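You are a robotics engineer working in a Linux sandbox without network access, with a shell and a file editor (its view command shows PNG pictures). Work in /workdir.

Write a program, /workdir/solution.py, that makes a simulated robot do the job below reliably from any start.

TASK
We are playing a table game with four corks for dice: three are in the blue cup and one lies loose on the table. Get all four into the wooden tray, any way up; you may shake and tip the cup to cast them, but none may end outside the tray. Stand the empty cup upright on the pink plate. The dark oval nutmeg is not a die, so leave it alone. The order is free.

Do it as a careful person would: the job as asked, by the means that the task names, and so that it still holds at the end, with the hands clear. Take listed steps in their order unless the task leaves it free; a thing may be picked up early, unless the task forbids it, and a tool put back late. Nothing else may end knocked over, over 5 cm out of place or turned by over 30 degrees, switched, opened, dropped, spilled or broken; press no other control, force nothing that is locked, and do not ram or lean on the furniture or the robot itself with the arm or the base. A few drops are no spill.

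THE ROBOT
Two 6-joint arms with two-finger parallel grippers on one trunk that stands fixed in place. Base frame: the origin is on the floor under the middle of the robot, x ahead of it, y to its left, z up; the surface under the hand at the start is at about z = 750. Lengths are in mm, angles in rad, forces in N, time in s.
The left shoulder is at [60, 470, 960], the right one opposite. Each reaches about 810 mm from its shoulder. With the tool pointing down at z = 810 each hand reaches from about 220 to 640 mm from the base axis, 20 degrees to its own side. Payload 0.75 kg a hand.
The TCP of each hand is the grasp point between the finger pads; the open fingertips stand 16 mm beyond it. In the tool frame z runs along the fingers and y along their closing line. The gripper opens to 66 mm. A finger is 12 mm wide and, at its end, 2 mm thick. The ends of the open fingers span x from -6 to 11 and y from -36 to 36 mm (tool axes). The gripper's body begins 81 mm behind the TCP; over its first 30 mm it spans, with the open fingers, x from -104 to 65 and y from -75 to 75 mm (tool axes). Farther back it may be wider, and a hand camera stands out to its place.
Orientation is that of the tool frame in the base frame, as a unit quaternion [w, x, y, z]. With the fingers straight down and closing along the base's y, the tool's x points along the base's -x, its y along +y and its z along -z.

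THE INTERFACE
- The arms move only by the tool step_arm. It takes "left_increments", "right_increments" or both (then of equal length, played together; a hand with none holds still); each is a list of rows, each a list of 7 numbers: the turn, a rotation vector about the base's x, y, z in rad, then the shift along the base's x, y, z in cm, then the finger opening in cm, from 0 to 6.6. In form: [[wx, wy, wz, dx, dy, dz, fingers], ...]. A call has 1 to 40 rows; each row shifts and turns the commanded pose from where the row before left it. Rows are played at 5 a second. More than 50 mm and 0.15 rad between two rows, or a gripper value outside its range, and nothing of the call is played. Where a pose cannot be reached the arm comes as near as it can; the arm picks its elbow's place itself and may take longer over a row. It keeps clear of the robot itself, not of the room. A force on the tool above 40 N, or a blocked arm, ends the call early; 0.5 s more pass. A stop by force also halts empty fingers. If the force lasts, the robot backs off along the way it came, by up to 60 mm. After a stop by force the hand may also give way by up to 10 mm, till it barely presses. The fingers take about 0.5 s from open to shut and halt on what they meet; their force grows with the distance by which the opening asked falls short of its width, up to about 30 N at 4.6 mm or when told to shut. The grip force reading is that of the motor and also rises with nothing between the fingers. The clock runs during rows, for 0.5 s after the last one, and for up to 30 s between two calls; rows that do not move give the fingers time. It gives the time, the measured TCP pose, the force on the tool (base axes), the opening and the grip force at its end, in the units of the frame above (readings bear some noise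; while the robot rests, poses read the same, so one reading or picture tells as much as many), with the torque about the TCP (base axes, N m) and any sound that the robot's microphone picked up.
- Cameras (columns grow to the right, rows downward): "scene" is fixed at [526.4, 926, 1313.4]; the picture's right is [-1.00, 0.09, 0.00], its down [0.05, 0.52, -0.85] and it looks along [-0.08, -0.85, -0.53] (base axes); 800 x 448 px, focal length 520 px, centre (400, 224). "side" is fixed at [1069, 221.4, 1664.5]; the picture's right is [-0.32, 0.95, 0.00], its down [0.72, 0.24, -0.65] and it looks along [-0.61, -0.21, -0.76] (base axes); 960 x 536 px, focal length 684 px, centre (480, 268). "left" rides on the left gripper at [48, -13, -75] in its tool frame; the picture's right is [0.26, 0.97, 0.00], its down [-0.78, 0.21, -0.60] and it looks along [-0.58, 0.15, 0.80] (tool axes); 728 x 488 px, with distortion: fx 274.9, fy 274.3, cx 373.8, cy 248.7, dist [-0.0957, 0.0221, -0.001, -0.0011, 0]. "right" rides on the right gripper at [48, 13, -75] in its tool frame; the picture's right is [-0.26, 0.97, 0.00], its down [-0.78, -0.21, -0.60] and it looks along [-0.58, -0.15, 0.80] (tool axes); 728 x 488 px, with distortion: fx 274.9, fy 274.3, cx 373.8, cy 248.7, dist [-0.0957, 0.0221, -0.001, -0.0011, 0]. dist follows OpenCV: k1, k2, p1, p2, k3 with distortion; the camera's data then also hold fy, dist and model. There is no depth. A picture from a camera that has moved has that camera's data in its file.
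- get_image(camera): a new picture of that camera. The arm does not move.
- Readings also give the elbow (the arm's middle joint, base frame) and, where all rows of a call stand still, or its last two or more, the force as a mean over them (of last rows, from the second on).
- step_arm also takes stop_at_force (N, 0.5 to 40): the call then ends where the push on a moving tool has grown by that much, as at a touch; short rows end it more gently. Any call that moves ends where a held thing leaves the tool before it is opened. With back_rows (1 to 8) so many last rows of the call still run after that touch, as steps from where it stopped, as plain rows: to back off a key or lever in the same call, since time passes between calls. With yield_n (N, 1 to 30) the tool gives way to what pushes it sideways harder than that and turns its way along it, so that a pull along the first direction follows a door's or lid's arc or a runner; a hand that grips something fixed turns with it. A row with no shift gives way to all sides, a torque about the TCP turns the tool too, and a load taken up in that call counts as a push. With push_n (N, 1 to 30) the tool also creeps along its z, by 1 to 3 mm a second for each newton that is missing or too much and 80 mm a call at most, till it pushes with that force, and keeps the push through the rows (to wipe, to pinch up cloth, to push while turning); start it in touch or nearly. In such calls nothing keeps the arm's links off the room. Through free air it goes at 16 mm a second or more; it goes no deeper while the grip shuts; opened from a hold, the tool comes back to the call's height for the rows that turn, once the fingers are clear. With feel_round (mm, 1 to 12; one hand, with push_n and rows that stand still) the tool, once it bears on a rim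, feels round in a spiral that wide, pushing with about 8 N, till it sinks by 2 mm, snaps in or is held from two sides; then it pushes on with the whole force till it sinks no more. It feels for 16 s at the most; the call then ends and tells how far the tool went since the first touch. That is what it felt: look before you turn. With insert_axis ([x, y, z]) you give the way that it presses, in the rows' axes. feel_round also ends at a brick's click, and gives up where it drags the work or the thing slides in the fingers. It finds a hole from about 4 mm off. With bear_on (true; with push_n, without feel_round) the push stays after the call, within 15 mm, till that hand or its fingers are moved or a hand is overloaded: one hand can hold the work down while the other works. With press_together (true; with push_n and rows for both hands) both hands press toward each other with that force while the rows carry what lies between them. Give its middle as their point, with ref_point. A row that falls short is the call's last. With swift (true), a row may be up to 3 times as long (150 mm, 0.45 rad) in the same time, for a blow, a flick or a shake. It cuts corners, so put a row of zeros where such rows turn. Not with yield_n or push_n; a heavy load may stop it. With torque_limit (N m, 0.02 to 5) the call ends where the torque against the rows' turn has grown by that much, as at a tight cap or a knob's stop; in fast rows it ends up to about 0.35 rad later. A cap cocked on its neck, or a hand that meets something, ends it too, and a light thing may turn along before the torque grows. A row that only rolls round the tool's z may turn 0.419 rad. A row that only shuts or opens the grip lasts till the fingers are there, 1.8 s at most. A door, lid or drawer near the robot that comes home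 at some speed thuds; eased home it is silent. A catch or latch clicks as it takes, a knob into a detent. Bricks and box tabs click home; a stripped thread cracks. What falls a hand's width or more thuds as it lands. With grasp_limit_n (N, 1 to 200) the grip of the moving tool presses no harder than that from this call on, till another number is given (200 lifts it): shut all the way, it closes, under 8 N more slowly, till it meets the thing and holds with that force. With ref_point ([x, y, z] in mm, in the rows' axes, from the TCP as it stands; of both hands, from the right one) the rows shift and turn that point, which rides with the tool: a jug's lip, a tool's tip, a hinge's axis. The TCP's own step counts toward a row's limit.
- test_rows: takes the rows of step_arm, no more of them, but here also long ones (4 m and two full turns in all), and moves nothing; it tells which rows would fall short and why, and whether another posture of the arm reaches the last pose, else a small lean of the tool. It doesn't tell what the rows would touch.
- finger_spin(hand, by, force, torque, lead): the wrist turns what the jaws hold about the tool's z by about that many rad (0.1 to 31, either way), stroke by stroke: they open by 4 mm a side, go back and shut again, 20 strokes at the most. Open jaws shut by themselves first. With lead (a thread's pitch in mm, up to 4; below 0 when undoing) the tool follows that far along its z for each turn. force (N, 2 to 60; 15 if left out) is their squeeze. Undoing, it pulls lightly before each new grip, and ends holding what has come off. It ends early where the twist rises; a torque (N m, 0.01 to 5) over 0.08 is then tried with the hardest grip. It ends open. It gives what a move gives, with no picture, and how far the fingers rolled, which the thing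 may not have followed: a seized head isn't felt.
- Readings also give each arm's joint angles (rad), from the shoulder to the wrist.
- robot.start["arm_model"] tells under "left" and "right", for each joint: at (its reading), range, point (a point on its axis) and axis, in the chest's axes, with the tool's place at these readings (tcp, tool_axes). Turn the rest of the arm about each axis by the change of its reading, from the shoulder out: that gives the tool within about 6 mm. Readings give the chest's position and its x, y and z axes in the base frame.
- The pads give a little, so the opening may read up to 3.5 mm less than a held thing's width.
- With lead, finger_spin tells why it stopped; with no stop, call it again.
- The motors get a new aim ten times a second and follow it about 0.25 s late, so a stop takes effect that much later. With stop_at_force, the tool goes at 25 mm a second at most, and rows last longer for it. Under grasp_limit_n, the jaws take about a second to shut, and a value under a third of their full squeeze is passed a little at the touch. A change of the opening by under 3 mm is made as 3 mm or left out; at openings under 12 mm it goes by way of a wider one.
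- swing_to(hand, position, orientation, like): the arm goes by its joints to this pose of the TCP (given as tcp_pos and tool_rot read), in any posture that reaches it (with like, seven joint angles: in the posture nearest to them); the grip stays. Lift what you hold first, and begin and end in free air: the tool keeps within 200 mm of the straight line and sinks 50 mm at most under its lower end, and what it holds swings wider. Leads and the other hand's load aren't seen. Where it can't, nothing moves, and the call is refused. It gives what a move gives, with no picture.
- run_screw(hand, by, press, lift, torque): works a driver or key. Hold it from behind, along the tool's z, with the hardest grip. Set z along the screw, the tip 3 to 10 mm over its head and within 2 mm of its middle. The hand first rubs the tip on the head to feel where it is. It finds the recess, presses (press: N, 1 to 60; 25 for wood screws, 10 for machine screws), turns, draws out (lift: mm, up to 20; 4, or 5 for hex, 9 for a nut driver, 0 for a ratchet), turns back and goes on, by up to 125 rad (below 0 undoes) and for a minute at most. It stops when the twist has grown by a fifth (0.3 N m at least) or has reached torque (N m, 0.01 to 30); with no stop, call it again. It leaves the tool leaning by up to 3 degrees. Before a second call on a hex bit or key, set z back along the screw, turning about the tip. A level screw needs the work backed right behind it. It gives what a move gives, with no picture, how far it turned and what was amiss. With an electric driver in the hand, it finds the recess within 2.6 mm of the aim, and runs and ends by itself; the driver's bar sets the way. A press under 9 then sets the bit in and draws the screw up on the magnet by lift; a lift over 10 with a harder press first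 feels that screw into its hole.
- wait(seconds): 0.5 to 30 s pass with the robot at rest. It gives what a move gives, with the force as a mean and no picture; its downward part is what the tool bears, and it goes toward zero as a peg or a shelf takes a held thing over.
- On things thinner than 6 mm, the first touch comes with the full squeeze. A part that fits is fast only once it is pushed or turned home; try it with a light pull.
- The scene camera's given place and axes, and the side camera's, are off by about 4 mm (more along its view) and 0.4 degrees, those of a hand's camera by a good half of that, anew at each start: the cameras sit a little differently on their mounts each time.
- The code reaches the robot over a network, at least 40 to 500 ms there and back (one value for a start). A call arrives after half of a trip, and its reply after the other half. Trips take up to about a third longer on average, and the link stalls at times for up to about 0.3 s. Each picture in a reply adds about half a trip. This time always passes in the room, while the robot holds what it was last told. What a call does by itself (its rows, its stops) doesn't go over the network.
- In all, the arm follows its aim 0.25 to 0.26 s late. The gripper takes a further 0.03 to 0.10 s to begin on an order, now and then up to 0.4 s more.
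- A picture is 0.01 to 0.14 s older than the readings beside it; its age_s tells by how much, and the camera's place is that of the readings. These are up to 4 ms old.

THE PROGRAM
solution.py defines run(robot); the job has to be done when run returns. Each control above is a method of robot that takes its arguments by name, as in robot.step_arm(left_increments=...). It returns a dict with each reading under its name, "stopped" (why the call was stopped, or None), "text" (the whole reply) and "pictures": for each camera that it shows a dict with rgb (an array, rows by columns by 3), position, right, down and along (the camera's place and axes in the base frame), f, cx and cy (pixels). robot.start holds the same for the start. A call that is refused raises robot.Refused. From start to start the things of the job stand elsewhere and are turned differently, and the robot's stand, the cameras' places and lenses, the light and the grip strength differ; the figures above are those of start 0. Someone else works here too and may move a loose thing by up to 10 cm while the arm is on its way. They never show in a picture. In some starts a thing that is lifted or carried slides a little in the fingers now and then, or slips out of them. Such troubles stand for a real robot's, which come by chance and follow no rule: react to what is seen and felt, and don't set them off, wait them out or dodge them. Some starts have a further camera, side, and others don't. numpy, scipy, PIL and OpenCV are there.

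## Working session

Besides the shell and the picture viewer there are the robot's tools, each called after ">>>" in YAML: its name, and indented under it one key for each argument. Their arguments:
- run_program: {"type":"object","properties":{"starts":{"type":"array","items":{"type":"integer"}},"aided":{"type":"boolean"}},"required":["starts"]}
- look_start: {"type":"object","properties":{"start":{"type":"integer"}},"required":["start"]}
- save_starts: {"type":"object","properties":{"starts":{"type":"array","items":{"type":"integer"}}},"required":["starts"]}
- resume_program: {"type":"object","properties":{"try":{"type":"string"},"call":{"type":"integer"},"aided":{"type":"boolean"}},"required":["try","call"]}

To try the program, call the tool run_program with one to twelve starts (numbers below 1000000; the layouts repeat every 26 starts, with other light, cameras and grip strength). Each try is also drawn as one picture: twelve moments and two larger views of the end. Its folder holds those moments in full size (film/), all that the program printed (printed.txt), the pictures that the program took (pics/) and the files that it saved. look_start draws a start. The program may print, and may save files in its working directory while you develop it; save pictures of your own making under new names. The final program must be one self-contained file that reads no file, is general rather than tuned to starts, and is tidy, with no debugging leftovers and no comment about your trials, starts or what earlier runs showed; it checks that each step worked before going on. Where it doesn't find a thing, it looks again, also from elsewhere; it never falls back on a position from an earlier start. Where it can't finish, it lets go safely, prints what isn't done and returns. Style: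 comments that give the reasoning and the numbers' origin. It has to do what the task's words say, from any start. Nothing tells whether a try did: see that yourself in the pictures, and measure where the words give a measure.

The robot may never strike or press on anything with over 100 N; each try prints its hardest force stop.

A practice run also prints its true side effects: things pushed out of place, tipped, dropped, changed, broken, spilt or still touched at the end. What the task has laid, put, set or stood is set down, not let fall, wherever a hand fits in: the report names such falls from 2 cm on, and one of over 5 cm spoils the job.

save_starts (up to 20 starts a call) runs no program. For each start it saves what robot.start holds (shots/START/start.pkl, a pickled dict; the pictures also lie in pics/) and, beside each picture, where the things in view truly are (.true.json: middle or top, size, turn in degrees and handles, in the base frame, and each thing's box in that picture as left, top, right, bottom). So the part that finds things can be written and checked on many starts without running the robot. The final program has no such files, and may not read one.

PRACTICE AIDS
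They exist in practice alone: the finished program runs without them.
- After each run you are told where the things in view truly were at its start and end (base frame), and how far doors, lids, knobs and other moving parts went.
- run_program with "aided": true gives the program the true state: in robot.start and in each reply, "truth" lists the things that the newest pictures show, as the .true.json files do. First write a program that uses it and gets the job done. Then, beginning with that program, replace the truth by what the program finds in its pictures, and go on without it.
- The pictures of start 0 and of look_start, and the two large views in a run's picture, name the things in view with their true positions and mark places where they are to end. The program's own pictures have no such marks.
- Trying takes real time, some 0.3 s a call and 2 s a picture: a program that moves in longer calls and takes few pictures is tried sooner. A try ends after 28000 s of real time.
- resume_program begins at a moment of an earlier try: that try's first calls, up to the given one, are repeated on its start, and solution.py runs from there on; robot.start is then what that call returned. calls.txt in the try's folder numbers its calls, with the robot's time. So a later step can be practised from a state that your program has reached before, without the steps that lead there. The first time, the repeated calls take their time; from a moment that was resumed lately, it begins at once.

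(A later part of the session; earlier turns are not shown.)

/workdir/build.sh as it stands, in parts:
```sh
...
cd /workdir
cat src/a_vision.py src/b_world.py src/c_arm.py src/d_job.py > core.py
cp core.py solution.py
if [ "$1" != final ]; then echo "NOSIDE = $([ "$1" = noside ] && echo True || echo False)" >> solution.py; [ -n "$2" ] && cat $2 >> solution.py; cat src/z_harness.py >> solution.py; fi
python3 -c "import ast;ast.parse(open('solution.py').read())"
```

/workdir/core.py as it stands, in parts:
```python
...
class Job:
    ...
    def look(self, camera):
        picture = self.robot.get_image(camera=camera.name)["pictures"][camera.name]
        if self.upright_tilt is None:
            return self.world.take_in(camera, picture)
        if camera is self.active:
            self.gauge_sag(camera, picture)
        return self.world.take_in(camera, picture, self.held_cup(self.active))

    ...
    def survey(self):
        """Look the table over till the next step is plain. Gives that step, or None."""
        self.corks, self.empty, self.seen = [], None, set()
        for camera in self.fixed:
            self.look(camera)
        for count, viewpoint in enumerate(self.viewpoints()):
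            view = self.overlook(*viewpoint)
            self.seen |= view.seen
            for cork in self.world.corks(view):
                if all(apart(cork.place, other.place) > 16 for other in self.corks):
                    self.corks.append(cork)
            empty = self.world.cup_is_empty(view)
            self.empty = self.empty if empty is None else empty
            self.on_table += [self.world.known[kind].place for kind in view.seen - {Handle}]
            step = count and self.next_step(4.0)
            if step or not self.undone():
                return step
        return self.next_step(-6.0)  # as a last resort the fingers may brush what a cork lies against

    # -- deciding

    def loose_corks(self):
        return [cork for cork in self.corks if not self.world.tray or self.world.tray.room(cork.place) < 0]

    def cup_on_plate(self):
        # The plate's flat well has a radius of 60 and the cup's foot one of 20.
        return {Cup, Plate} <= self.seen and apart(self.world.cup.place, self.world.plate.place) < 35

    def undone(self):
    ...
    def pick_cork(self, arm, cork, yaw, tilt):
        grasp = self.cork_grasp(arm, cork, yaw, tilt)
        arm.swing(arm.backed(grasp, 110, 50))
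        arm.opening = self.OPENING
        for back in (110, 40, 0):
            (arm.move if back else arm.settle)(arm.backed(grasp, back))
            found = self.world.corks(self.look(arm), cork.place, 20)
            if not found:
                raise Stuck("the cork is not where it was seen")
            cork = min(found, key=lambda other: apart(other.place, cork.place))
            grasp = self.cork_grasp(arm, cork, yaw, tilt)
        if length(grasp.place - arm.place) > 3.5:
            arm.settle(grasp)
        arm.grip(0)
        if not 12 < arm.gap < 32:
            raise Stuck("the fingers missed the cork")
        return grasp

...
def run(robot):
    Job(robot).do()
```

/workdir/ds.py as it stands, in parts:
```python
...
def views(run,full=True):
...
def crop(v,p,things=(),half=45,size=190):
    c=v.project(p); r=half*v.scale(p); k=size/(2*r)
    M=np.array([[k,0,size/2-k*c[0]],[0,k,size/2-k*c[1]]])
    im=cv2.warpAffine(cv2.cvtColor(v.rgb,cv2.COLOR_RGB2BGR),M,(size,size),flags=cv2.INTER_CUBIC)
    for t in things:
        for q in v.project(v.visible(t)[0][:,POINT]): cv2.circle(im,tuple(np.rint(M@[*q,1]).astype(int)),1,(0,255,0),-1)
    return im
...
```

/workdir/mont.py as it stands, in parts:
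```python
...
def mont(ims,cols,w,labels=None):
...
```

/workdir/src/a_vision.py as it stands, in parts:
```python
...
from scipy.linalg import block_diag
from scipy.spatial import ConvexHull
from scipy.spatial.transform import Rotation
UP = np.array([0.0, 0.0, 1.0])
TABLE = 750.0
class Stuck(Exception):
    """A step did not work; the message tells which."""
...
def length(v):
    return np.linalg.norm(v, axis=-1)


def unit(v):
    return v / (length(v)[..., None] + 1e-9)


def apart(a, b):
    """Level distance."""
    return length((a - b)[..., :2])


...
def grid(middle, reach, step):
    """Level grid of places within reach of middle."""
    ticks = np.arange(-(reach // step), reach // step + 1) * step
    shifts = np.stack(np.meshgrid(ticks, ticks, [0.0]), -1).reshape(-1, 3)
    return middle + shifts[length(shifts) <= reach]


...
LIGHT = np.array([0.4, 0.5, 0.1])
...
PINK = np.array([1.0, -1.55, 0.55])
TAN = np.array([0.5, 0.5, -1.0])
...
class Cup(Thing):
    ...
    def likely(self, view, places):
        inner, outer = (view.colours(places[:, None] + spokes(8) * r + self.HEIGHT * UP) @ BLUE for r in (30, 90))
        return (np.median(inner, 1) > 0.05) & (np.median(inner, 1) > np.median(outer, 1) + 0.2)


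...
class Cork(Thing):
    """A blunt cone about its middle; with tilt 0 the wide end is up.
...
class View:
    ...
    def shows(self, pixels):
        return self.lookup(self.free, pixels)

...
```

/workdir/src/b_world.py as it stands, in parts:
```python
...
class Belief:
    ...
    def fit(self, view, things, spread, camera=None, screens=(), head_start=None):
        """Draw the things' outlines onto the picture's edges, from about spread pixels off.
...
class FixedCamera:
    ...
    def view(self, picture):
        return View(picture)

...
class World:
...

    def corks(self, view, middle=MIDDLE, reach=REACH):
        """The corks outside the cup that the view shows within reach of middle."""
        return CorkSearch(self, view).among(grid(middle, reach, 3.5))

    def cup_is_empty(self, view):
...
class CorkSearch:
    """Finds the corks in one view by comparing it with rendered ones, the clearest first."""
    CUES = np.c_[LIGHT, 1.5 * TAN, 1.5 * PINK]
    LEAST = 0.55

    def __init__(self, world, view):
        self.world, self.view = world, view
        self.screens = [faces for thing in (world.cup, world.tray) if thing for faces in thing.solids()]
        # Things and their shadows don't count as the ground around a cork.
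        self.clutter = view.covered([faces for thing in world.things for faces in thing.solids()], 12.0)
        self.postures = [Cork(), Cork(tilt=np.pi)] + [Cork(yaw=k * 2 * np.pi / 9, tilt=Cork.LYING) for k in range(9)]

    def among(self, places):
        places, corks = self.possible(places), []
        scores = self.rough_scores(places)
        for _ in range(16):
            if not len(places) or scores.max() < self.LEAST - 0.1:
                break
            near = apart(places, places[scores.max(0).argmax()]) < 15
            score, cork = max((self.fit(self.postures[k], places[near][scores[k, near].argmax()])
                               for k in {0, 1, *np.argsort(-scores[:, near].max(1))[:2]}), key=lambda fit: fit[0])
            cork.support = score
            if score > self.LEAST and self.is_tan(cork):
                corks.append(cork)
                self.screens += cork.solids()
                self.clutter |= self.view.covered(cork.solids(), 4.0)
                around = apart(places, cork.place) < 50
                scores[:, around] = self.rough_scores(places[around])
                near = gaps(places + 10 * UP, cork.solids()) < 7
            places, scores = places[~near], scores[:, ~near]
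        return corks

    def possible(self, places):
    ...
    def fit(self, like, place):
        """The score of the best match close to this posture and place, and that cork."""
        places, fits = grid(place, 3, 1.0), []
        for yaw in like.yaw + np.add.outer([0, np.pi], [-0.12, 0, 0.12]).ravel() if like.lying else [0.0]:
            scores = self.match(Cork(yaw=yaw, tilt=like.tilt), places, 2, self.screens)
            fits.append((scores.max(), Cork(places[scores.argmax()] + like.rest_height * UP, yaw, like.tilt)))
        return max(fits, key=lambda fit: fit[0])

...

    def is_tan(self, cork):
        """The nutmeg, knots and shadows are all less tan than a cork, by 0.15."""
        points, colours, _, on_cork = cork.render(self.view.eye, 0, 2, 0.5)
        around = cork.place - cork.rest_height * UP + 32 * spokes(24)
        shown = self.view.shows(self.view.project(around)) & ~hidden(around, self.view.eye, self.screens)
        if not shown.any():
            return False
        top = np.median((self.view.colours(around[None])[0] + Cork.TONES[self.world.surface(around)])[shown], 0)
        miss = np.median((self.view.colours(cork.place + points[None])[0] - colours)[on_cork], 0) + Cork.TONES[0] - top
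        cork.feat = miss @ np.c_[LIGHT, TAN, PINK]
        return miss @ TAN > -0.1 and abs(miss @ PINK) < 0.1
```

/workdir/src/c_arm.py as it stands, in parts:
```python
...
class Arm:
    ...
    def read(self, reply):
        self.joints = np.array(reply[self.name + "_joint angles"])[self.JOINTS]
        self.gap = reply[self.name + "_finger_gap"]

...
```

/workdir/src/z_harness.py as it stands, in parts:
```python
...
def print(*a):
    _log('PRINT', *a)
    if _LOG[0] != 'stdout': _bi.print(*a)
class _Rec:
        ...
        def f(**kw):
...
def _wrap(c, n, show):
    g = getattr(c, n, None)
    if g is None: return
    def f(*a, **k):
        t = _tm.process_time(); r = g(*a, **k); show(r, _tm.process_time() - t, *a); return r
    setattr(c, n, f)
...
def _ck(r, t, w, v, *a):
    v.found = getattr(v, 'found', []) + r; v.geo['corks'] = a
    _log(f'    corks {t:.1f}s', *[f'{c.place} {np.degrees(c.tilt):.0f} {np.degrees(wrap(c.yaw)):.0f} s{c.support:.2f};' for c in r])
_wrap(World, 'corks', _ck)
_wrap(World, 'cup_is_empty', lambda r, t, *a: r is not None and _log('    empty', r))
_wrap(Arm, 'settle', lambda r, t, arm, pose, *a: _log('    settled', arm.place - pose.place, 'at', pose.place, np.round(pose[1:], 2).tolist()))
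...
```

```bash
cd /workdir && cat ds.py t7.py mont.py; ls runs | tail -30
```

```text
from core import *
import core,pickle,glob,sys
from mont import mont
np.set_printoptions(precision=1,suppress=True,linewidth=170)
def views(run,full=True):
    st,calls,geo=pickle.load(open(run+'/rec.pkl','rb'))
    for i,g in enumerate(geo):
        if full and g['corks'] is None: continue
        o=calls[g['call']][2]; pic=o['pictures'][g['cam']]
        v=View(pic); v.eye,v.axes=g['eye'],g['axes']; v.free=np.unpackbits(g['free'])[:v.free.size].reshape(v.free.shape).astype(bool)
        v.seen={getattr(core,k) for k in g['seen']}; v.rgb=pic['rgb']; v.idx=i; v.args=g['corks']; v.cam=g['cam']
        w=World([])
        for n,s,t in g['things']:
            x=getattr(core,n)(s[:3],*s[3:]); w.learn(x)
        T=o.get('truth') or []
        off=np.zeros(3)
        for t in (st.get('truth') or []):
            if t['name']=='serving tray' and w.tray: off=(w.tray.place-t['top'])*[1,1,0]
        v.truth=[(t['name'],np.array(t['centre'])+off,t['tilt'],t['yaw']) for t in T if 'centre' in t]
        yield w,v
def crop(v,p,things=(),half=45,size=190):
    c=v.project(p); r=half*v.scale(p); k=size/(2*r)
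    M=np.array([[k,0,size/2-k*c[0]],[0,k,size/2-k*c[1]]])
    im=cv2.warpAffine(cv2.cvtColor(v.rgb,cv2.COLOR_RGB2BGR),M,(size,size),flags=cv2.INTER_CUBIC)
    for t in things:
        for q in v.project(v.visible(t)[0][:,POINT]): cv2.circle(im,tuple(np.rint(M@[*q,1]).astype(int)),1,(0,255,0),-1)
    return im
if __name__=='__main__':
    ims=[];lab=[]
    for run in sorted(glob.glob('runs/012_*'))[:8]:
        n=0
        for w,v in views(run):
            ck=[t for t in v.truth if t[0]=='cork' and w.tray.room(t[1])>90 and v.shows(v.project(t[1]))]
            if len(ck)>=3 and n<3:
                n+=1; World.is_cork=lambda *a:True
                p=np.mean([t[1] for t in ck],0); cs=w.corks(v,p,60)[:3]
                ims.append(crop(v,p,cs if n==3 else [],50)); lab.append(' '.join('%d'%(c.support*100) for c in cs))
    cv2.imwrite('v/m.jpg',mont(ims,6,190,lab))
from ds import *
import time,multiprocessing as mp
def one(run):
    out=[]
    for w,v in views(run):
        t=time.time(); cs=w.corks(v,*v.args); t=time.time()-t
        tk=[x for x in v.truth if x[0]=='cork' and x[1][2]<780 and not any(y[0]=='teacup' and apart(x[1],y[1])<45 for y in v.truth)]
        sol=[s for x in w.things for s in x.solids()]
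        for x in tk:
            m=[c for c in cs if apart(c.place,x[1])<9]
            e=v.eye-x[1]
            vis=v.shows(v.project(x[1]+16*spokes(8)@v.axes)).all() and length(e)<560 and unit(e)[2]>0.5 and not hidden(x[1][None]-6*UP,v.eye,sol)[0] and (not v.args or apart(x[1],v.args[0])<15)
            if vis: out.append(('T',int(w.surface(x[1])),20<x[2]<160,m[0].support if m else 0,run[5:]+':%d'%v.idx,crop(v,x[1],half=35,size=120),t, m and m[0].lying==(20<x[2]<160),m[0].feat if m else None))
        for c in cs:
            if all(apart(c.place,x[1])>=9 for x in tk):
                nr=min([apart(c.place,x[1]) for x in tk]+[99])<30
                out.append(('N' if nr else 'F',int(w.surface(c.place)),c.lying,c.support,run[5:]+':%d'%v.idx,crop(v,c.place,half=35,size=120),t,0,c.feat))
    return out
if __name__=='__main__':
    O=sum(mp.Pool(2).map(one,sorted(sum([glob.glob(g) for g in sys.argv[1:]],[]))),[])
    np.set_printoptions(precision=2)
    for k in sorted({o[:3] for o in O}):
        a=[o[3] for o in O if o[:3]==k]
        print(k[0],k[1],'lying' if k[2] else 'stand',len(a),np.percentile(a,[2,10,25,50,75]) if k[0]=='T' else np.sort(a)[::-1][[min(i,len(a)-1) for i in(0,1,2,5,10,20)]], 'posture ok %.2f'%np.mean([bool(o[7]) for o in O if o[:3]==k]) if k[0]=='T' else '')
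    for k in sorted({o[:3] for o in O}):
        a=[o[8] for o in sorted(O,key=lambda o:-o[3]) if o[:3]==k and o[8] is not None]; a=a if k[0]=='T' else a[:15]
        if a: print(k[0],k[1],int(k[2]),np.median(a,0),np.std(a,0) if k[0]=='T' else '')
    print('time',np.percentile([o[6] for o in O],[50,95]))
    F=sorted([o for o in O if o[0]!='T'],key=lambda o:-o[3])[:20]; T=sorted([o for o in O if o[0]=='T' and o[1]==0],key=lambda o:o[3])[:10]+sorted([o for o in O if o[0]=='T' and o[1]],key=lambda o:o[3])[:10]
    cv2.imwrite('v/m.jpg',mont([o[5] for o in F+T],10,120,['%s%d%s %d'%(o[0],o[1],'L' if o[2] else 'S',o[3]*100) for o in F+T]))
    pickle.dump([o[:5] for o in F+T],open('/tmp/ft.pkl','wb'))
import cv2,sys,numpy as np
def mont(ims,cols,w,labels=None):
    out=[]
    h=max(int(i.shape[0]*w/i.shape[1]) for i in ims)
    for k,i in enumerate(ims):
        r=cv2.resize(i,(w,int(i.shape[0]*w/i.shape[1])),interpolation=cv2.INTER_AREA if w<i.shape[1] else cv2.INTER_CUBIC)
        c=np.zeros((h,w,3),np.uint8); c[:r.shape[0]]=r
        if labels: cv2.putText(c,str(labels[k]),(4,16),0,0.55,(0,255,0),1,cv2.LINE_AA)
        out.append(c)
    while len(out)%cols: out.append(np.zeros_like(out[0]))
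    return np.vstack([np.hstack(out[i:i+cols]) for i in range(0,len(out),cols)])
if __name__=='__main__':
    o,cols,w=sys.argv[1],int(sys.argv[2]),int(sys.argv[3])
    fs=sys.argv[4:]
    cv2.imwrite(o,mont([cv2.imread(f) for f in fs],cols,w,['/'.join(f.replace('/pics','').split('/')[-2:]) for f in fs]))
007_start3
007_start5
007_start7
008_start0
008_start21
008_start3
008_start7
009_start3
009_start7
009_start9
010_start11
010_start3
010_start7
010_start9
011_start18
011_start3
011_start4
012_start1
012_start10
012_start12
012_start13
012_start14
012_start15
012_start16
012_start17
012_start2
012_start5
012_start6
012_start8
013_start15
```

```bash
cd /workdir && cat > t9.py <<'EOF'
from ds import *
import multiprocessing as mp
def one(run):
    out=[]
    for w,v in views(run):
        if not v.args: continue
        tk=[x for x in v.truth if x[0]=='cork' and x[1][2]<780 and apart(x[1],v.args[0])<25]
        cs=w.corks(v,*v.args)
        p=tk[0][1] if tk else v.args[0]
        S=CorkSearch(w,v)
        g=grid(v.args[0],20,3.5); n=len(S.possible(g))
        pl=p.copy(); pl[2]=TABLE
        sc,c=max((S.fit(S.postures[k],q) for k in (0,1) for q in grid(pl,6,3)),key=lambda f:f[0])
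        ok=S.is_tan(c)
        e=v.eye-p
        out.append((run[5:],v.idx,len(tk),len(cs),n,sc,ok,getattr(c,'feat',None),length(e),unit(e)[2],crop(v,p,half=40,size=150)))
    return out
if __name__=='__main__':
    O=sum(mp.Pool(2).map(one,sorted(sum([glob.glob(g) for g in sys.argv[1:]],[]))),[])
    np.set_printoptions(precision=2)
    for o in O: print(*o[:5],'%.2f'%o[5],o[6],o[7],'%.0f %.2f'%o[8:10])
    B=[o for o in O if not o[3]][:16]
    if B: cv2.imwrite('v/m.jpg',mont([o[-1] for o in B],8,150,['%s:%d'%(o[0][9:],o[1]) for o in B]))
EOF
OMP_NUM_THREADS=1 python3 t9.py 'runs/01[12]_*'
```

```text
011_start18 22 1 1 101 0.84 True [0.06 0.   0.02] 193 0.78
011_start18 23 1 1 101 0.67 True [ 0.24 -0.07 -0.03] 127 0.70
011_start18 24 1 1 98 0.64 True [ 0.51 -0.08 -0.04] 90 0.57
011_start3 3 1 1 100 0.95 True [ 0.07 -0.02 -0.01] 192 0.78
011_start3 4 1 1 101 0.91 True [ 0.18 -0.04 -0.03] 127 0.70
011_start3 5 1 0 98 0.85 False [ 0.38 -0.11 -0.03] 91 0.58
011_start4 3 1 1 101 0.95 True [ 0.15 -0.03 -0.03] 196 0.77
011_start4 4 1 1 101 0.91 True [ 0.18 -0.04 -0.01] 130 0.68
011_start4 5 1 1 96 0.86 True [ 0.41 -0.07  0.01] 94 0.53
012_start1 3 1 1 101 0.94 True [ 0.04 -0.01 -0.01] 198 0.77
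012_start1 4 1 1 101 0.91 True [ 0.17 -0.04 -0.01] 130 0.67
012_start1 5 1 1 97 0.85 True [ 0.37 -0.06 -0.03] 94 0.55
012_start10 31 1 1 101 0.94 True [ 0.07 -0.    0.01] 205 0.77
012_start10 32 0 0 7 -2.75 False [ 0.83 -0.19 -0.04] 134 0.67
012_start10 41 1 1 101 0.93 True [ 0.13  0.02 -0.02] 201 0.66
012_start10 42 1 1 101 0.92 True [ 0.16 -0.04 -0.01] 136 0.55
012_start10 43 1 1 98 0.80 True [ 0.39 -0.08 -0.04] 102 0.44
012_start12 3 1 1 100 0.95 True [ 0.1  -0.02 -0.01] 193 0.78
012_start12 4 1 1 101 0.92 True [ 0.21 -0.04 -0.04] 128 0.68
012_start12 5 1 1 98 0.84 True [ 0.51 -0.07 -0.06] 93 0.55
012_start13 3 1 1 100 0.96 True [ 0.06 -0.01 -0.02] 197 0.78
012_start13 4 1 1 101 0.92 True [ 0.2  -0.06 -0.02] 131 0.70
012_start13 5 1 1 100 0.85 True [ 0.4  -0.03 -0.05] 95 0.58
012_start14 3 1 1 101 0.96 True [ 0.13 -0.02 -0.02] 197 0.77
012_start14 4 1 1 101 0.92 True [ 0.3  -0.09 -0.04] 128 0.66
012_start14 5 1 0 96 0.74 False [ 0.58 -0.11 -0.06] 92 0.55
012_start15 3 1 1 101 0.94 True [ 0.04 -0.01  0.01] 198 0.77
012_start15 4 1 1 101 0.92 True [ 0.13 -0.03  0.01] 129 0.70
012_start15 5 1 1 96 0.83 True [ 0.35 -0.07 -0.03] 91 0.57
012_start15 25 1 1 101 0.72 True [ 0.03 -0.01  0.06] 200 0.78
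012_start15 26 1 1 101 0.70 False [ 0.13 -0.05  0.1 ] 131 0.69
012_start15 27 1 0 97 0.68 False [ 0.38 -0.14  0.11] 96 0.57
012_start15 35 1 1 101 0.95 True [ 0.02 -0.02  0.  ] 196 0.78
012_start15 36 1 1 101 0.92 True [ 0.16 -0.   -0.03] 129 0.69
012_start15 37 1 1 101 0.83 True [ 0.07 -0.06 -0.02] 95 0.73
012_start16 27 1 1 101 0.95 True [ 0.1  -0.02 -0.02] 197 0.78
012_start16 28 1 1 101 0.90 True [ 0.28 -0.08 -0.05] 126 0.69
012_start16 29 1 1 98 0.85 False [ 0.41 -0.12 -0.04] 90 0.59
012_start17 22 1 1 101 0.95 True [ 0.12 -0.02 -0.01] 198 0.78
012_start17 23 1 1 101 0.90 True [ 0.22 -0.05 -0.02] 129 0.70
012_start17 24 1 1 96 0.80 False [ 0.52 -0.13 -0.08] 91 0.57
012_start2 3 1 1 101 0.96 True [ 0.05 -0.04  0.01] 197 0.76
012_start2 4 1 1 101 0.92 True [ 0.25 -0.04 -0.02] 131 0.67
012_start2 5 1 1 96 0.88 True [ 0.42 -0.06 -0.04] 96 0.53
012_start5 22 1 1 100 0.95 True [ 0.08 -0.03  0.  ] 196 0.79
012_start5 23 1 1 101 0.89 True [ 0.28 -0.07 -0.04] 126 0.70
012_start5 24 1 0 97 0.80 False [ 0.53 -0.12  0.  ] 90 0.59
012_start6 3 1 1 101 0.96 True [ 0.14 -0.03 -0.01] 195 0.77
012_start6 4 1 1 101 0.90 True [ 0.27 -0.07 -0.07] 128 0.68
012_start6 5 1 0 95 0.84 False [ 0.53 -0.15 -0.02] 92 0.57
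012_start8 3 1 1 101 0.95 True [ 0.05 -0.   -0.01] 196 0.78
012_start8 4 1 1 101 0.91 True [ 0.2  -0.06 -0.05] 128 0.68
012_start8 5 1 1 98 0.86 False [ 0.63 -0.12 -0.07] 92 0.56
```

```bash
cd /workdir && python3 - <<'EOF'
import re
s=open('t7.py').read()
s=s.replace("    for w,v in views(run):\n        t=time","    for w,v in views(run):\n        if v.args: continue\n        t=time")
s=s.replace("if a: print(k[0],k[1],int(k[2]),np.median(a,0),np.std(a,0) if k[0]=='T' else '')","if a: print(k[0],k[1],int(k[2]),*np.percentile(a,[1,10,50,90,99],axis=0).T)")
open('t7.py','w').write(s)
EOF
OMP_NUM_THREADS=1 timeout 570 python3 t7.py 'runs/01[12]_*'
```

```text
F 0 stand 34 [0.78 0.74 0.71 0.65 0.62 0.58] 
F 0 lying 26 [0.65 0.64 0.64 0.58 0.57 0.56] 
F 1 stand 4 [0.66 0.66 0.61 0.58 0.58 0.58] 
N 1 stand 4 [0.69 0.66 0.61 0.6  0.6  0.6 ] 
N 1 lying 57 [0.88 0.88 0.87 0.84 0.8  0.75] 
T 0 stand 18 [0.19 0.66 0.81 0.93 0.95] posture ok 0.94
T 1 stand 161 [0.   0.   0.74 0.86 0.94] posture ok 0.81
T 1 lying 211 [0.   0.73 0.8  0.85 0.9 ] posture ok 0.95
F 0 0 [0.37 0.39 0.43 0.99 1.  ] [-0.09 -0.07 -0.05 -0.01  0.06] [-0.04 -0.03 -0.    0.03  0.04]
F 0 1 [0.17 0.18 0.22 0.44 0.58] [-0.1  -0.1  -0.09 -0.08 -0.07] [-0.01  0.    0.01  0.03  0.03]
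F 1 0 [0.1  0.1  0.11 0.13 0.13] [-0.09 -0.09 -0.09 -0.08 -0.08] [0.02 0.02 0.04 0.05 0.05]
N 1 0 [0.08 0.09 0.1  0.14 0.16] [-0.1  -0.09 -0.05 -0.01  0.  ] [-0.01 -0.01  0.    0.03  0.04]
N 1 1 [-0.07 -0.06 -0.04  0.03  0.06] [-0.09 -0.04 -0.01  0.03  0.03] [0.01 0.02 0.03 0.05 0.05]
T 0 0 [-0.15 -0.05  0.04  0.14  0.19] [-0.03 -0.02  0.02  0.05  0.09] [-0.02 -0.02 -0.01  0.02  0.02]
T 1 0 [-0.16 -0.1  -0.04  0.02  0.15] [-0.09 -0.07 -0.01  0.04  0.08] [-0.02 -0.    0.02  0.05  0.07]
T 1 1 [-0.14 -0.11 -0.06 -0.01  0.03] [-0.08 -0.06 -0.04 -0.01  0.02] [0.   0.02 0.04 0.05 0.06]
time [2.33 2.89]
```

```bash
cd /workdir && python3 - <<'EOF'
def sub(f,a,b):
    s=open(f).read(); assert s.count(a)==1,(f,a,s.count(a)); open(f,'w').write(s.replace(a,b))
B='src/b_world.py'; A='src/a_vision.py'; D='src/d_job.py'; Z='src/z_harness.py'
sub(B,'''    def corks(self, view, middle=MIDDLE, reach=REACH):
        """The corks outside the cup that the view shows within reach of middle."""
        return CorkSearch(self, view).among(grid(middle, reach, 3.5))
''','''    def corks(self, view):
        """The corks outside the cup that the view shows."""
        search = CorkSearch(self, view)
        return search.among(grid(self.MIDDLE, self.REACH, 3.5), search.has_colour)

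    def follow(self, view, cork):
        """The same cork as a nearer view shows it, or None. The hand's shadow rules out a test of colour."""
        found = CorkSearch(self, view).among(grid(cork.place, 20, 3.5), bool)
        return min(found, key=lambda other: apart(other.place, cork.place), default=None)
''')
sub(B,"    def among(self, places):","    def among(self, places, test):")
sub(B,"if score > self.LEAST and self.is_tan(cork):","if score > self.LEAST and test(cork):")
sub(B,"    LEAST = 0.55\n","    LEAST = 0.55  # a cork explains 0.7 to 0.95 of the variance, wood grain under 0.5\n")
sub(B,"    CUES = np.c_[LIGHT, 1.5 * TAN, 1.5 * PINK]\n","    CUES = np.c_[LIGHT, 1.5 * TAN, 1.5 * PINK]  # hue counts for more, as shadows leave it alone\n")
sub(B,'''    def is_tan(self, cork):
        """The nutmeg, knots and shadows are all less tan than a cork, by 0.15."""''','''    def has_colour(self, cork):
        """The nutmeg, knots and shadows are less tan than a cork by 0.15, and corners of wood are lighter."""''')
sub(B,'''        cork.feat = miss @ np.c_[LIGHT, TAN, PINK]
        return miss @ TAN > -0.1 and abs(miss @ PINK) < 0.1''','''        light, tan, pink = cork.feat = miss @ np.c_[LIGHT, TAN, PINK]
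        return abs(light) < 0.3 and tan - 0.3 * max(light, 0) > -0.1 and abs(pink) < 0.1''')
sub(A,'''        return (np.median(inner, 1) > 0.05) & (np.median(inner, 1) > np.median(outer, 1) + 0.2)''',
'''        steep = unit(view.eye - places - self.HEIGHT * UP)[:, 2] > 0.3  # a flatter view leaves the distance open
        return steep & (np.median(inner, 1) > np.maximum(np.median(outer, 1) + 0.2, 0.05))''')
sub(D,'''            for cork in self.world.corks(view):
                if all(apart(cork.place, other.place) > 16 for other in self.corks):
                    self.corks.append(cork)
''','''            self.note_corks(self.world.corks(view))
''')
sub(D,'''    # -- deciding
''','''    def note_corks(self, found):
        """Add those that no earlier view has shown; two views may place a cork 15 apart."""
        misses = np.array([[apart(cork.place, other.place) for other in self.corks] for cork in found], ndmin=2)
        pairs = zip(*linear_sum_assignment(np.minimum(misses, 30) ** 2))
        noted = [new for new, old in pairs if misses[new, old] < 30]
        self.corks += [cork for index, cork in enumerate(found) if index not in noted]

    # -- deciding
''')
sub(A,"from scipy.spatial import ConvexHull","from scipy.optimize import linear_sum_assignment\nfrom scipy.spatial import ConvexHull")
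sub(D,'''            found = self.world.corks(self.look(arm), cork.place, 20)
            if not found:
                raise Stuck("the cork is not where it was seen")
            cork = min(found, key=lambda other: apart(other.place, cork.place))
''','''            cork = self.world.follow(self.look(arm), cork)
            if not cork:
                raise Stuck("the cork is not where it was seen")
''')
sub(Z,"_wrap(World, 'corks', _ck)","_wrap(World, 'corks', _ck)\n_wrap(World, 'follow', lambda r, t, w, v, c: _ck([r] if r else [], t, w, v, c.place, 20))")
open('sub.py','w').write('''def sub(f,a,b):
    s=open(f).read(); assert s.count(a)==1,(f,a,s.count(a)); open(f,'w').write(s.replace(a,b))
A='src/a_vision.py'; B='src/b_world.py'; C='src/c_arm.py'; D='src/d_job.py'; Z='src/z_harness.py'
''')
EOF
./build.sh noside && python3 - <<'EOF'
import sys; sys.path.insert(0,'/workdir')
from core import *
class J: pass
j=J(); j.corks=[]
for f in ([],[Cork((0,0,0))],[],[Cork((10,0,0)),Cork((-15,0,0))],[Cork((100,0,0))]):
    Job.note_corks(j,f); print([c.place for c in j.corks])
EOF
```

```text
[]
[array([0., 0., 0.])]
[array([0., 0., 0.])]
[array([0., 0., 0.]), array([-15.,   0.,   0.])]
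[array([0., 0., 0.]), array([-15.,   0.,   0.]), array([100.,   0.,   0.])]
```

>>> run_program:
  starts: [19,20,22,23,24,25,26,27,28,29,30,31]
  aided: true

```text
start 19: the program ran to its end; ended at 138 s after 82 calls; force stops 0; side effects: none; picture: runs/014_start19/film.png
truly, at the start (base frame, mm): cork middle [339.0, -16.0, 764.0], turned -21.0 degrees; serving tray top [658.0, 205.0, 759.0], turned 45.0 degrees; cork middle [403.0, 35.0, 824.0], turned 45.0 degrees; cork middle [403.0, 35.0, 796.0], turned 45.0 degrees; cork middle [403.0, 35.0, 768.0], turned 45.0 degrees; teacup middle [394.0, 45.0, 783.0], turned 135.0 degrees; side plate middle [442.0, -166.0, 758.0], turned 37.0 degrees; nutmeg middle [391.0, -317.0, 758.0], turned 45.0 degrees; wooden tray middle [658.0, 205.0, 781.0], turned 45.0 degrees
truly, at the end (base frame, mm): 
Done.

start 20: the program ran to its end; ended at 149 s after 76 calls; force stops 0; side effects: none; picture: runs/014_start20/film.png
truly, at the start (base frame, mm): cork middle [284.0, -20.0, 764.0], turned -26.0 degrees; serving tray top [692.0, 231.0, 759.0], turned -134.0 degrees; cork middle [474.0, 35.0, 824.0], turned 45.0 degrees; cork middle [474.0, 35.0, 796.0], turned 45.0 degrees; cork middle [474.0, 35.0, 768.0], turned 45.0 degrees; teacup middle [464.0, 45.0, 783.0], turned 135.0 degrees; side plate middle [490.0, -161.0, 758.0], turned -142.0 degrees; nutmeg middle [462.0, -317.0, 758.0], turned 45.0 degrees; wooden tray middle [692.0, 231.0, 781.0], turned -134.0 degrees
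truly, at the end (base frame, mm): cork middle [542.0, 187.0, 773.0], turned 9.0 degrees; serving tray top [692.0, 231.0, 759.0], turned -134.0 degrees; cork middle [699.0, 228.0, 769.0], turned 11.0 degrees; cork middle [664.0, 233.0, 769.0], turned -109.0 degrees; cork middle [695.0, 202.0, 769.0], turned 73.0 degrees; teacup middle [484.0, -151.0, 790.0], turned 124.0 degrees; side plate middle [490.0, -161.0, 758.0], turned -142.0 degrees; nutmeg middle [462.0, -317.0, 758.0], turned 45.0 degrees
Done.

start 22: the program ran to its end; ended at 126 s after 75 calls; force stops 0; side effects: none; picture: runs/014_start22/film.png
truly, at the start (base frame, mm): cork middle [317.0, -35.0, 764.0], turned -171.0 degrees; serving tray top [699.0, 303.0, 759.0], turned 51.0 degrees; cork middle [403.0, 35.0, 824.0], turned 45.0 degrees; cork middle [403.0, 35.0, 796.0], turned 45.0 degrees; cork middle [403.0, 35.0, 768.0], turned 45.0 degrees; teacup middle [394.0, 45.0, 783.0], turned 135.0 degrees; side plate middle [444.0, -144.0, 758.0], turned -56.0 degrees; nutmeg middle [391.0, -317.0, 758.0], turned 45.0 degrees
truly, at the end (base frame, mm): cork middle [550.0, 241.0, 773.0], turned -166.0 degrees; serving tray top [699.0, 303.0, 759.0], turned 51.0 degrees; cork middle [699.0, 314.0, 769.0], turned 23.0 degrees; cork middle [735.0, 296.0, 769.0], turned 116.0 degrees; cork middle [658.0, 296.0, 769.0], turned -45.0 degrees; teacup middle [438.0, -132.0, 790.0], turned 122.0 degrees; side plate middle [444.0, -144.0, 758.0], turned -56.0 degrees; nutmeg middle [391.0, -317.0, 758.0], turned 45.0 degrees
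Done.

start 23: the program ran to its end; ended at 159 s after 87 calls; force stops 0; side effects: none; picture: runs/014_start23/film.png
truly, at the start (base frame, mm): cork middle [301.0, -83.0, 764.0], turned -14.0 degrees; serving tray top [728.0, 205.0, 759.0], turned 45.0 degrees; cork middle [474.0, 35.0, 824.0], turned 45.0 degrees; cork middle [474.0, 35.0, 796.0], turned 45.0 degrees; cork middle [474.0, 35.0, 768.0], turned 45.0 degrees; teacup middle [464.0, 45.0, 783.0], turned 135.0 degrees; side plate middle [572.0, -117.0, 758.0], turned -46.0 degrees; nutmeg middle [462.0, -317.0, 758.0], turned 45.0 degrees
truly, at the end (base frame, mm): 
Trying again: the cork is not where it was seen
Done.

start 24: the program ran to its end; ended at 141 s after 76 calls; force stops 0; side effects: none; picture: runs/014_start24/film.png
truly, at the start (base frame, mm): cork middle [327.0, -32.0, 764.0], turned 157.0 degrees; serving tray top [750.0, 216.0, 759.0], turned 38.0 degrees; cork middle [474.0, 35.0, 824.0], turned 45.0 degrees; cork middle [474.0, 35.0, 796.0], turned 45.0 degrees; cork middle [474.0, 35.0, 768.0], turned 45.0 degrees; teacup middle [464.0, 45.0, 783.0], turned 135.0 degrees; side plate middle [568.0, -108.0, 758.0], turned 145.0 degrees; nutmeg middle [462.0, -317.0, 758.0], turned 45.0 degrees
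truly, at the end (base frame, mm): cork middle [598.0, 203.0, 773.0], turned -166.0 degrees; serving tray top [750.0, 216.0, 759.0], turned 38.0 degrees; cork middle [759.0, 254.0, 769.0], turned 130.0 degrees; cork middle [731.0, 219.0, 769.0], turned 141.0 degrees; cork middle [707.0, 200.0, 773.0], turned 164.0 degrees; teacup middle [559.0, -100.0, 790.0], turned 132.0 degrees; side plate middle [568.0, -108.0, 758.0], turned 145.0 degrees; nutmeg middle [462.0, -317.0, 758.0], turned 45.0 degrees
Done.

start 25: the program ran to its end; ended at 137 s after 78 calls; force stops 0; side effects: none; picture: runs/014_start25/film.png
truly, at the start (base frame, mm): cork middle [334.0, -7.0, 764.0], turned -113.0 degrees; serving tray top [668.0, 182.0, 759.0], turned 47.0 degrees; cork middle [403.0, 35.0, 824.0], turned 45.0 degrees; cork middle [403.0, 35.0, 796.0], turned 45.0 degrees; cork middle [403.0, 35.0, 768.0], turned 45.0 degrees; teacup middle [394.0, 45.0, 783.0], turned 135.0 degrees; side plate middle [436.0, -163.0, 758.0], turned -119.0 degrees; nutmeg middle [391.0, -317.0, 758.0], turned 45.0 degrees
truly, at the end (base frame, mm): 
Done.

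start 26: the program ran to its end; ended at 138 s after 79 calls; force stops 0; side effects: none; picture: runs/014_start26/film.png
truly, at the start (base frame, mm): cork middle [332.0, -24.0, 764.0], turned -30.0 degrees; serving tray top [673.0, 198.0, 759.0], turned 46.0 degrees; cork middle [403.0, 35.0, 824.0], turned 45.0 degrees; cork middle [403.0, 35.0, 796.0], turned 45.0 degrees; cork middle [403.0, 35.0, 768.0], turned 45.0 degrees; teacup middle [394.0, 45.0, 783.0], turned 135.0 degrees; side plate middle [459.0, -138.0, 758.0], turned -32.0 degrees; nutmeg middle [391.0, -317.0, 758.0], turned 45.0 degrees
truly, at the end (base frame, mm): cork middle [523.0, 154.0, 773.0], turned -3.0 degrees; serving tray top [673.0, 198.0, 759.0], turned 46.0 degrees; cork middle [686.0, 204.0, 769.0], turned 12.0 degrees; cork middle [694.0, 177.0, 773.0], turned 149.0 degrees; cork middle [585.0, 199.0, 769.0], turned -11.0 degrees; teacup middle [451.0, -127.0, 790.0], turned 123.0 degrees; side plate middle [459.0, -138.0, 758.0], turned -32.0 degrees; nutmeg middle [391.0, -317.0, 758.0], turned 45.0 degrees
Done.

start 27: the program ran to its end; ended at 318 s after 200 calls; force stops 0; side effects: none; picture: runs/014_start27/film.png
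truly, at the start (base frame, mm): cork middle [345.0, -37.0, 764.0], turned -175.0 degrees; serving tray top [709.0, 175.0, 759.0], turned -128.0 degrees; cork middle [438.0, 0.0, 824.0], turned 45.0 degrees; cork middle [438.0, 0.0, 796.0], turned 45.0 degrees; cork middle [438.0, 0.0, 768.0], turned 45.0 degrees; teacup middle [429.0, 9.0, 783.0], turned 135.0 degrees; side plate middle [494.0, -161.0, 758.0], turned -47.0 degrees; nutmeg middle [427.0, -352.0, 758.0], turned 45.0 degrees; wooden tray middle [709.0, 175.0, 781.0], turned -128.0 degrees
truly, at the end (base frame, mm): cork middle [564.0, 119.0, 773.0], turned -122.0 degrees; serving tray top [714.0, 179.0, 759.0], turned -127.0 degrees; cork middle [606.0, 102.0, 769.0], turned 60.0 degrees; cork middle [632.0, 290.0, 769.0], turned 164.0 degrees; cork middle [664.0, 169.0, 769.0], turned 87.0 degrees; teacup middle [489.0, -151.0, 790.0], turned 125.0 degrees; side plate middle [494.0, -161.0, 758.0], turned -47.0 degrees; nutmeg middle [427.0, -352.0, 758.0], turned 45.0 degrees
Trying again: the cork is not where it was seen
Trying again: stopped in row 5 (left hand): the held thing left the tool; the commanded pose is now the measured one
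Done.

start 28: the program ran to its end; ended at 120 s after 76 calls; force stops 0; side effects: none; picture: runs/014_start28/film.png
truly, at the start (base frame, mm): cork middle [334.0, -4.0, 764.0], turned -31.0 degrees; serving tray top [733.0, 235.0, 759.0], turned -137.0 degrees; cork middle [474.0, 35.0, 824.0], turned 45.0 degrees; cork middle [474.0, 35.0, 796.0], turned 45.0 degrees; teacup middle [464.0, 45.0, 783.0], turned 135.0 degrees; side plate middle [578.0, -98.0, 758.0], turned -137.0 degrees; nutmeg middle [462.0, -317.0, 758.0], turned 45.0 degrees
truly, at the end (base frame, mm): cork middle [582.0, 208.0, 773.0], turned 1.0 degrees; serving tray top [733.0, 235.0, 759.0], turned -137.0 degrees; cork middle [728.0, 259.0, 769.0], turned -11.0 degrees; cork middle [704.0, 241.0, 773.0], turned -93.0 degrees; cork middle [712.0, 220.0, 773.0], turned 152.0 degrees; teacup middle [568.0, -88.0, 790.0], turned 133.0 degrees; side plate middle [578.0, -98.0, 758.0], turned -137.0 degrees; nutmeg middle [462.0, -317.0, 758.0], turned 45.0 degrees
Done.

start 29: the program ran to its end; ended at 139 s after 84 calls; force stops 0; side effects: none; picture: runs/014_start29/film.png
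truly, at the start (base frame, mm): cork middle [303.0, -76.0, 764.0], turned -56.0 degrees; serving tray top [730.0, 250.0, 759.0], turned 57.0 degrees; cork middle [474.0, 35.0, 824.0], turned 45.0 degrees; cork middle [474.0, 35.0, 796.0], turned 45.0 degrees; cork middle [474.0, 35.0, 768.0], turned 45.0 degrees; teacup middle [464.0, 45.0, 783.0], turned 135.0 degrees; side plate middle [467.0, -166.0, 758.0], turned 41.0 degrees; nutmeg middle [462.0, -317.0, 758.0], turned 45.0 degrees; wooden tray middle [730.0, 250.0, 781.0], turned 57.0 degrees
truly, at the end (base frame, mm): cork middle [596.0, 175.0, 773.0], turned -18.0 degrees; serving tray top [730.0, 250.0, 759.0], turned 57.0 degrees; cork middle [719.0, 260.0, 769.0], turned 8.0 degrees; cork middle [726.0, 227.0, 773.0], turned 125.0 degrees; cork middle [704.0, 223.0, 773.0], turned 155.0 degrees; teacup middle [458.0, -152.0, 790.0], turned 123.0 degrees; side plate middle [467.0, -166.0, 758.0], turned 41.0 degrees; nutmeg middle [462.0, -317.0, 758.0], turned 45.0 degrees
Done.

start 30: the program ran to its end; ended at 142 s after 74 calls; force stops 0; side effects: none; picture: runs/014_start30/film.png
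truly, at the start (base frame, mm): cork middle [329.0, -78.0, 764.0], turned 157.0 degrees; serving tray top [682.0, 130.0, 759.0], turned -140.0 degrees; cork middle [403.0, -35.0, 824.0], turned 45.0 degrees; cork middle [403.0, -35.0, 796.0], turned 45.0 degrees; cork middle [403.0, -35.0, 768.0], turned 45.0 degrees; teacup middle [394.0, -26.0, 783.0], turned 135.0 degrees; side plate middle [478.0, -178.0, 758.0], turned 147.0 degrees; nutmeg middle [391.0, -388.0, 758.0], turned 45.0 degrees; wooden tray middle [682.0, 130.0, 781.0], turned -140.0 degrees
truly, at the end (base frame, mm): cork middle [530.0, 102.0, 773.0], turned -176.0 degrees; serving tray top [682.0, 130.0, 759.0], turned -140.0 degrees; cork middle [677.0, 138.0, 769.0], turned 1.0 degrees; cork middle [674.0, 112.0, 773.0], turned 136.0 degrees; cork middle [637.0, 121.0, 769.0], turned -55.0 degrees; teacup middle [473.0, -167.0, 790.0], turned 123.0 degrees; side plate middle [478.0, -178.0, 758.0], turned 147.0 degrees; nutmeg middle [391.0, -388.0, 758.0], turned 45.0 degrees
Done.

start 31: the program ran to its end; ended at 145 s after 76 calls; force stops 0; side effects: none; picture: runs/014_start31/film.png
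truly, at the start (base frame, mm): cork middle [300.0, -85.0, 764.0], turned -150.0 degrees; serving tray top [701.0, 289.0, 759.0], turned -139.0 degrees; cork middle [403.0, 35.0, 824.0], turned 45.0 degrees; cork middle [403.0, 35.0, 796.0], turned 45.0 degrees; cork middle [403.0, 35.0, 768.0], turned 45.0 degrees; teacup middle [394.0, 45.0, 783.0], turned 135.0 degrees; side plate middle [455.0, -149.0, 758.0], turned -45.0 degrees; nutmeg middle [391.0, -317.0, 758.0], turned 45.0 degrees
truly, at the end (base frame, mm): cork middle [566.0, 245.0, 773.0], turned -108.0 degrees; serving tray top [701.0, 289.0, 759.0], turned -139.0 degrees; cork middle [705.0, 304.0, 769.0], turned 115.0 degrees; cork middle [692.0, 279.0, 773.0], turned 119.0 degrees; cork middle [712.0, 255.0, 769.0], turned -7.0 degrees; teacup middle [451.0, -138.0, 790.0], turned 123.0 degrees; side plate middle [455.0, -149.0, 758.0], turned -45.0 degrees; nutmeg middle [391.0, -317.0, 758.0], turned 45.0 degrees
Done.
```

```bash
cd /workdir; for s in 19 23 25; do echo == $s; grep -v '^  [0-9]' runs/014_start$s/log.txt | tail -32 | cut -c1-230 | grep -v look; done
```

```text
== 19
    corks 2.6s [663. 174. 773.] 180 0 s0.89; [666.5 208.  768.9] 85 -107 s0.93; [537.  149.5 768.9] 85 127 s0.91;
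    corks 2.2s [538.5 148.  768.9] 85 -53 s0.65;
    corks 1.6s [322.5   1.  759.9] 85 133 s0.95; [663. 170. 773.] 180 0 s0.67;
    empty True
> pick_cork
    corks 0.2s [322.5   3.  759.9] 85 127 s0.94;
    corks 0.3s [317.    8.5 764. ] 0 0 s0.79;
    settled [-0.4  0.2 -0.5] at [316.5   9.1 771.4] [0.45, 0.24, 0.0]
    corks 0.3s [323.    2.5 759.9] 85 127 s0.87;
    settled [ 0.1 -0.7 -0.1] at [321.3   4.3 770.8] [0.45, 0.24, 0.0]
> lay_cork
      TRUE cork 537 153 769 86 -144; cork 569 130 769 86 50; cork 663 177 773 180 140; cork 667 212 769 86 52; teac 436 -153 790 0 122;
> survey
    corks 2.7s [666.5 209.  768.9] 85 -107 s0.94; [663. 175. 773.] 180 0 s0.87; [572.  125.  768.9] 85 -33 s0.84; [536.  150.5 768.9] 85 120 s0.88;
    corks 2.2s [569.  129.5 768.9] 85 147 s0.89; [537.5 149.  768.9] 85 -60 s0.73;
    corks 1.6s [665.5 171.  773. ] 180 0 s0.66;
    empty True
> draw_back
PRINT Done.
== 23
      TRUE cork 699 126 905 1 62; cork 699 126 933 1 62; teac 687 133 892 1 152;
      TRUE cork 699 127 905 1 62; cork 699 127 933 1 62;
      TRUE cork 700 127 933 1 62; teac 687 133 893 1 152;
    sag 0.2s upright 1.20 best s0.64 rest 0.00 tw 0.00
      TRUE cork 700 136 898 1 62; cork 700 136 926 1 62; teac 688 143 886 1 152;
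> lift_cup
    sag 0.2s upright 1.20 best s0.57 rest -0.04 tw 0.05
> stand_cup
    sag 0.2s upright 1.20 best s0.57 rest -0.04 tw 0.05
    sag 0.2s upright 1.20 best s0.72 rest -0.04 tw 0.05
    sag 0.2s upright 1.20 best s0.66 rest -0.04 tw 0.05
> set_down
> survey
    corks 2.6s [583.  157.5 773. ] 0 0 s0.95; [710.  228.5 773. ] 180 0 s0.88; [705.  186.5 773. ] 0 0 s0.88; [724.  261.  768.9] 85 60 s0.89;
    corks 2.0s [582.5 157.5 773. ] 0 0 s0.95; [704.  187.5 773. ] 180 0 s0.85; [729.5 237.  768.9] 85 33 s0.73; [728.5 257.  768.9] 85 33 s0.67; [711. 227. 773.] 180 0 s0.76;
    corks 1.3s
    empty True
> draw_back
PRINT Done.
== 25
      TRUE cork 655 102 877 1 58; cork 656 101 905 1 58; cork 656 101 933 1 58; teac 644 109 893 1 148;
      TRUE cork 656 102 877 1 58; cork 657 101 933 1 58; teac 645 108 893 1 148;
      TRUE cork 656 101 877 1 58;
    sag 0.2s upright 1.20 best s0.71 rest 0.04 tw 0.00
      TRUE cork 656 100 879 1 58; cork 657 100 907 1 58; cork 657 100 935 1 58; teac 645 107 895 1 148;
> lift_cup
    sag 0.3s upright 1.20 best s0.73 rest 0.04 tw 0.00
> stand_cup
    sag 0.2s upright 1.20 best s0.69 rest 0.04 tw 0.00
    sag 0.2s upright 1.20 best s0.75 rest 0.04 tw 0.00
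    sag 0.2s upright 1.20 best s0.72 rest 0.04 tw 0.00
> set_down
> survey
    corks 2.8s [523.  137.5 773. ] 0 0 s0.94; [668.  202.  768.9] 85 -120 s0.89; [685.5 143.5 768.9] 85 80 s0.83; [650.  171.5 773. ] 180 0 s0.75;
    corks 2.4s [523.  138.5 773. ] 0 0 s0.91; [685.  144.5 768.9] 85 87 s0.90;
    corks 2.0s [684.5 143.5 768.9] 85 87 s0.89; [698.5 138.5 768.9] 85 33 s0.59;
    empty True
> draw_back
PRINT Done.
```

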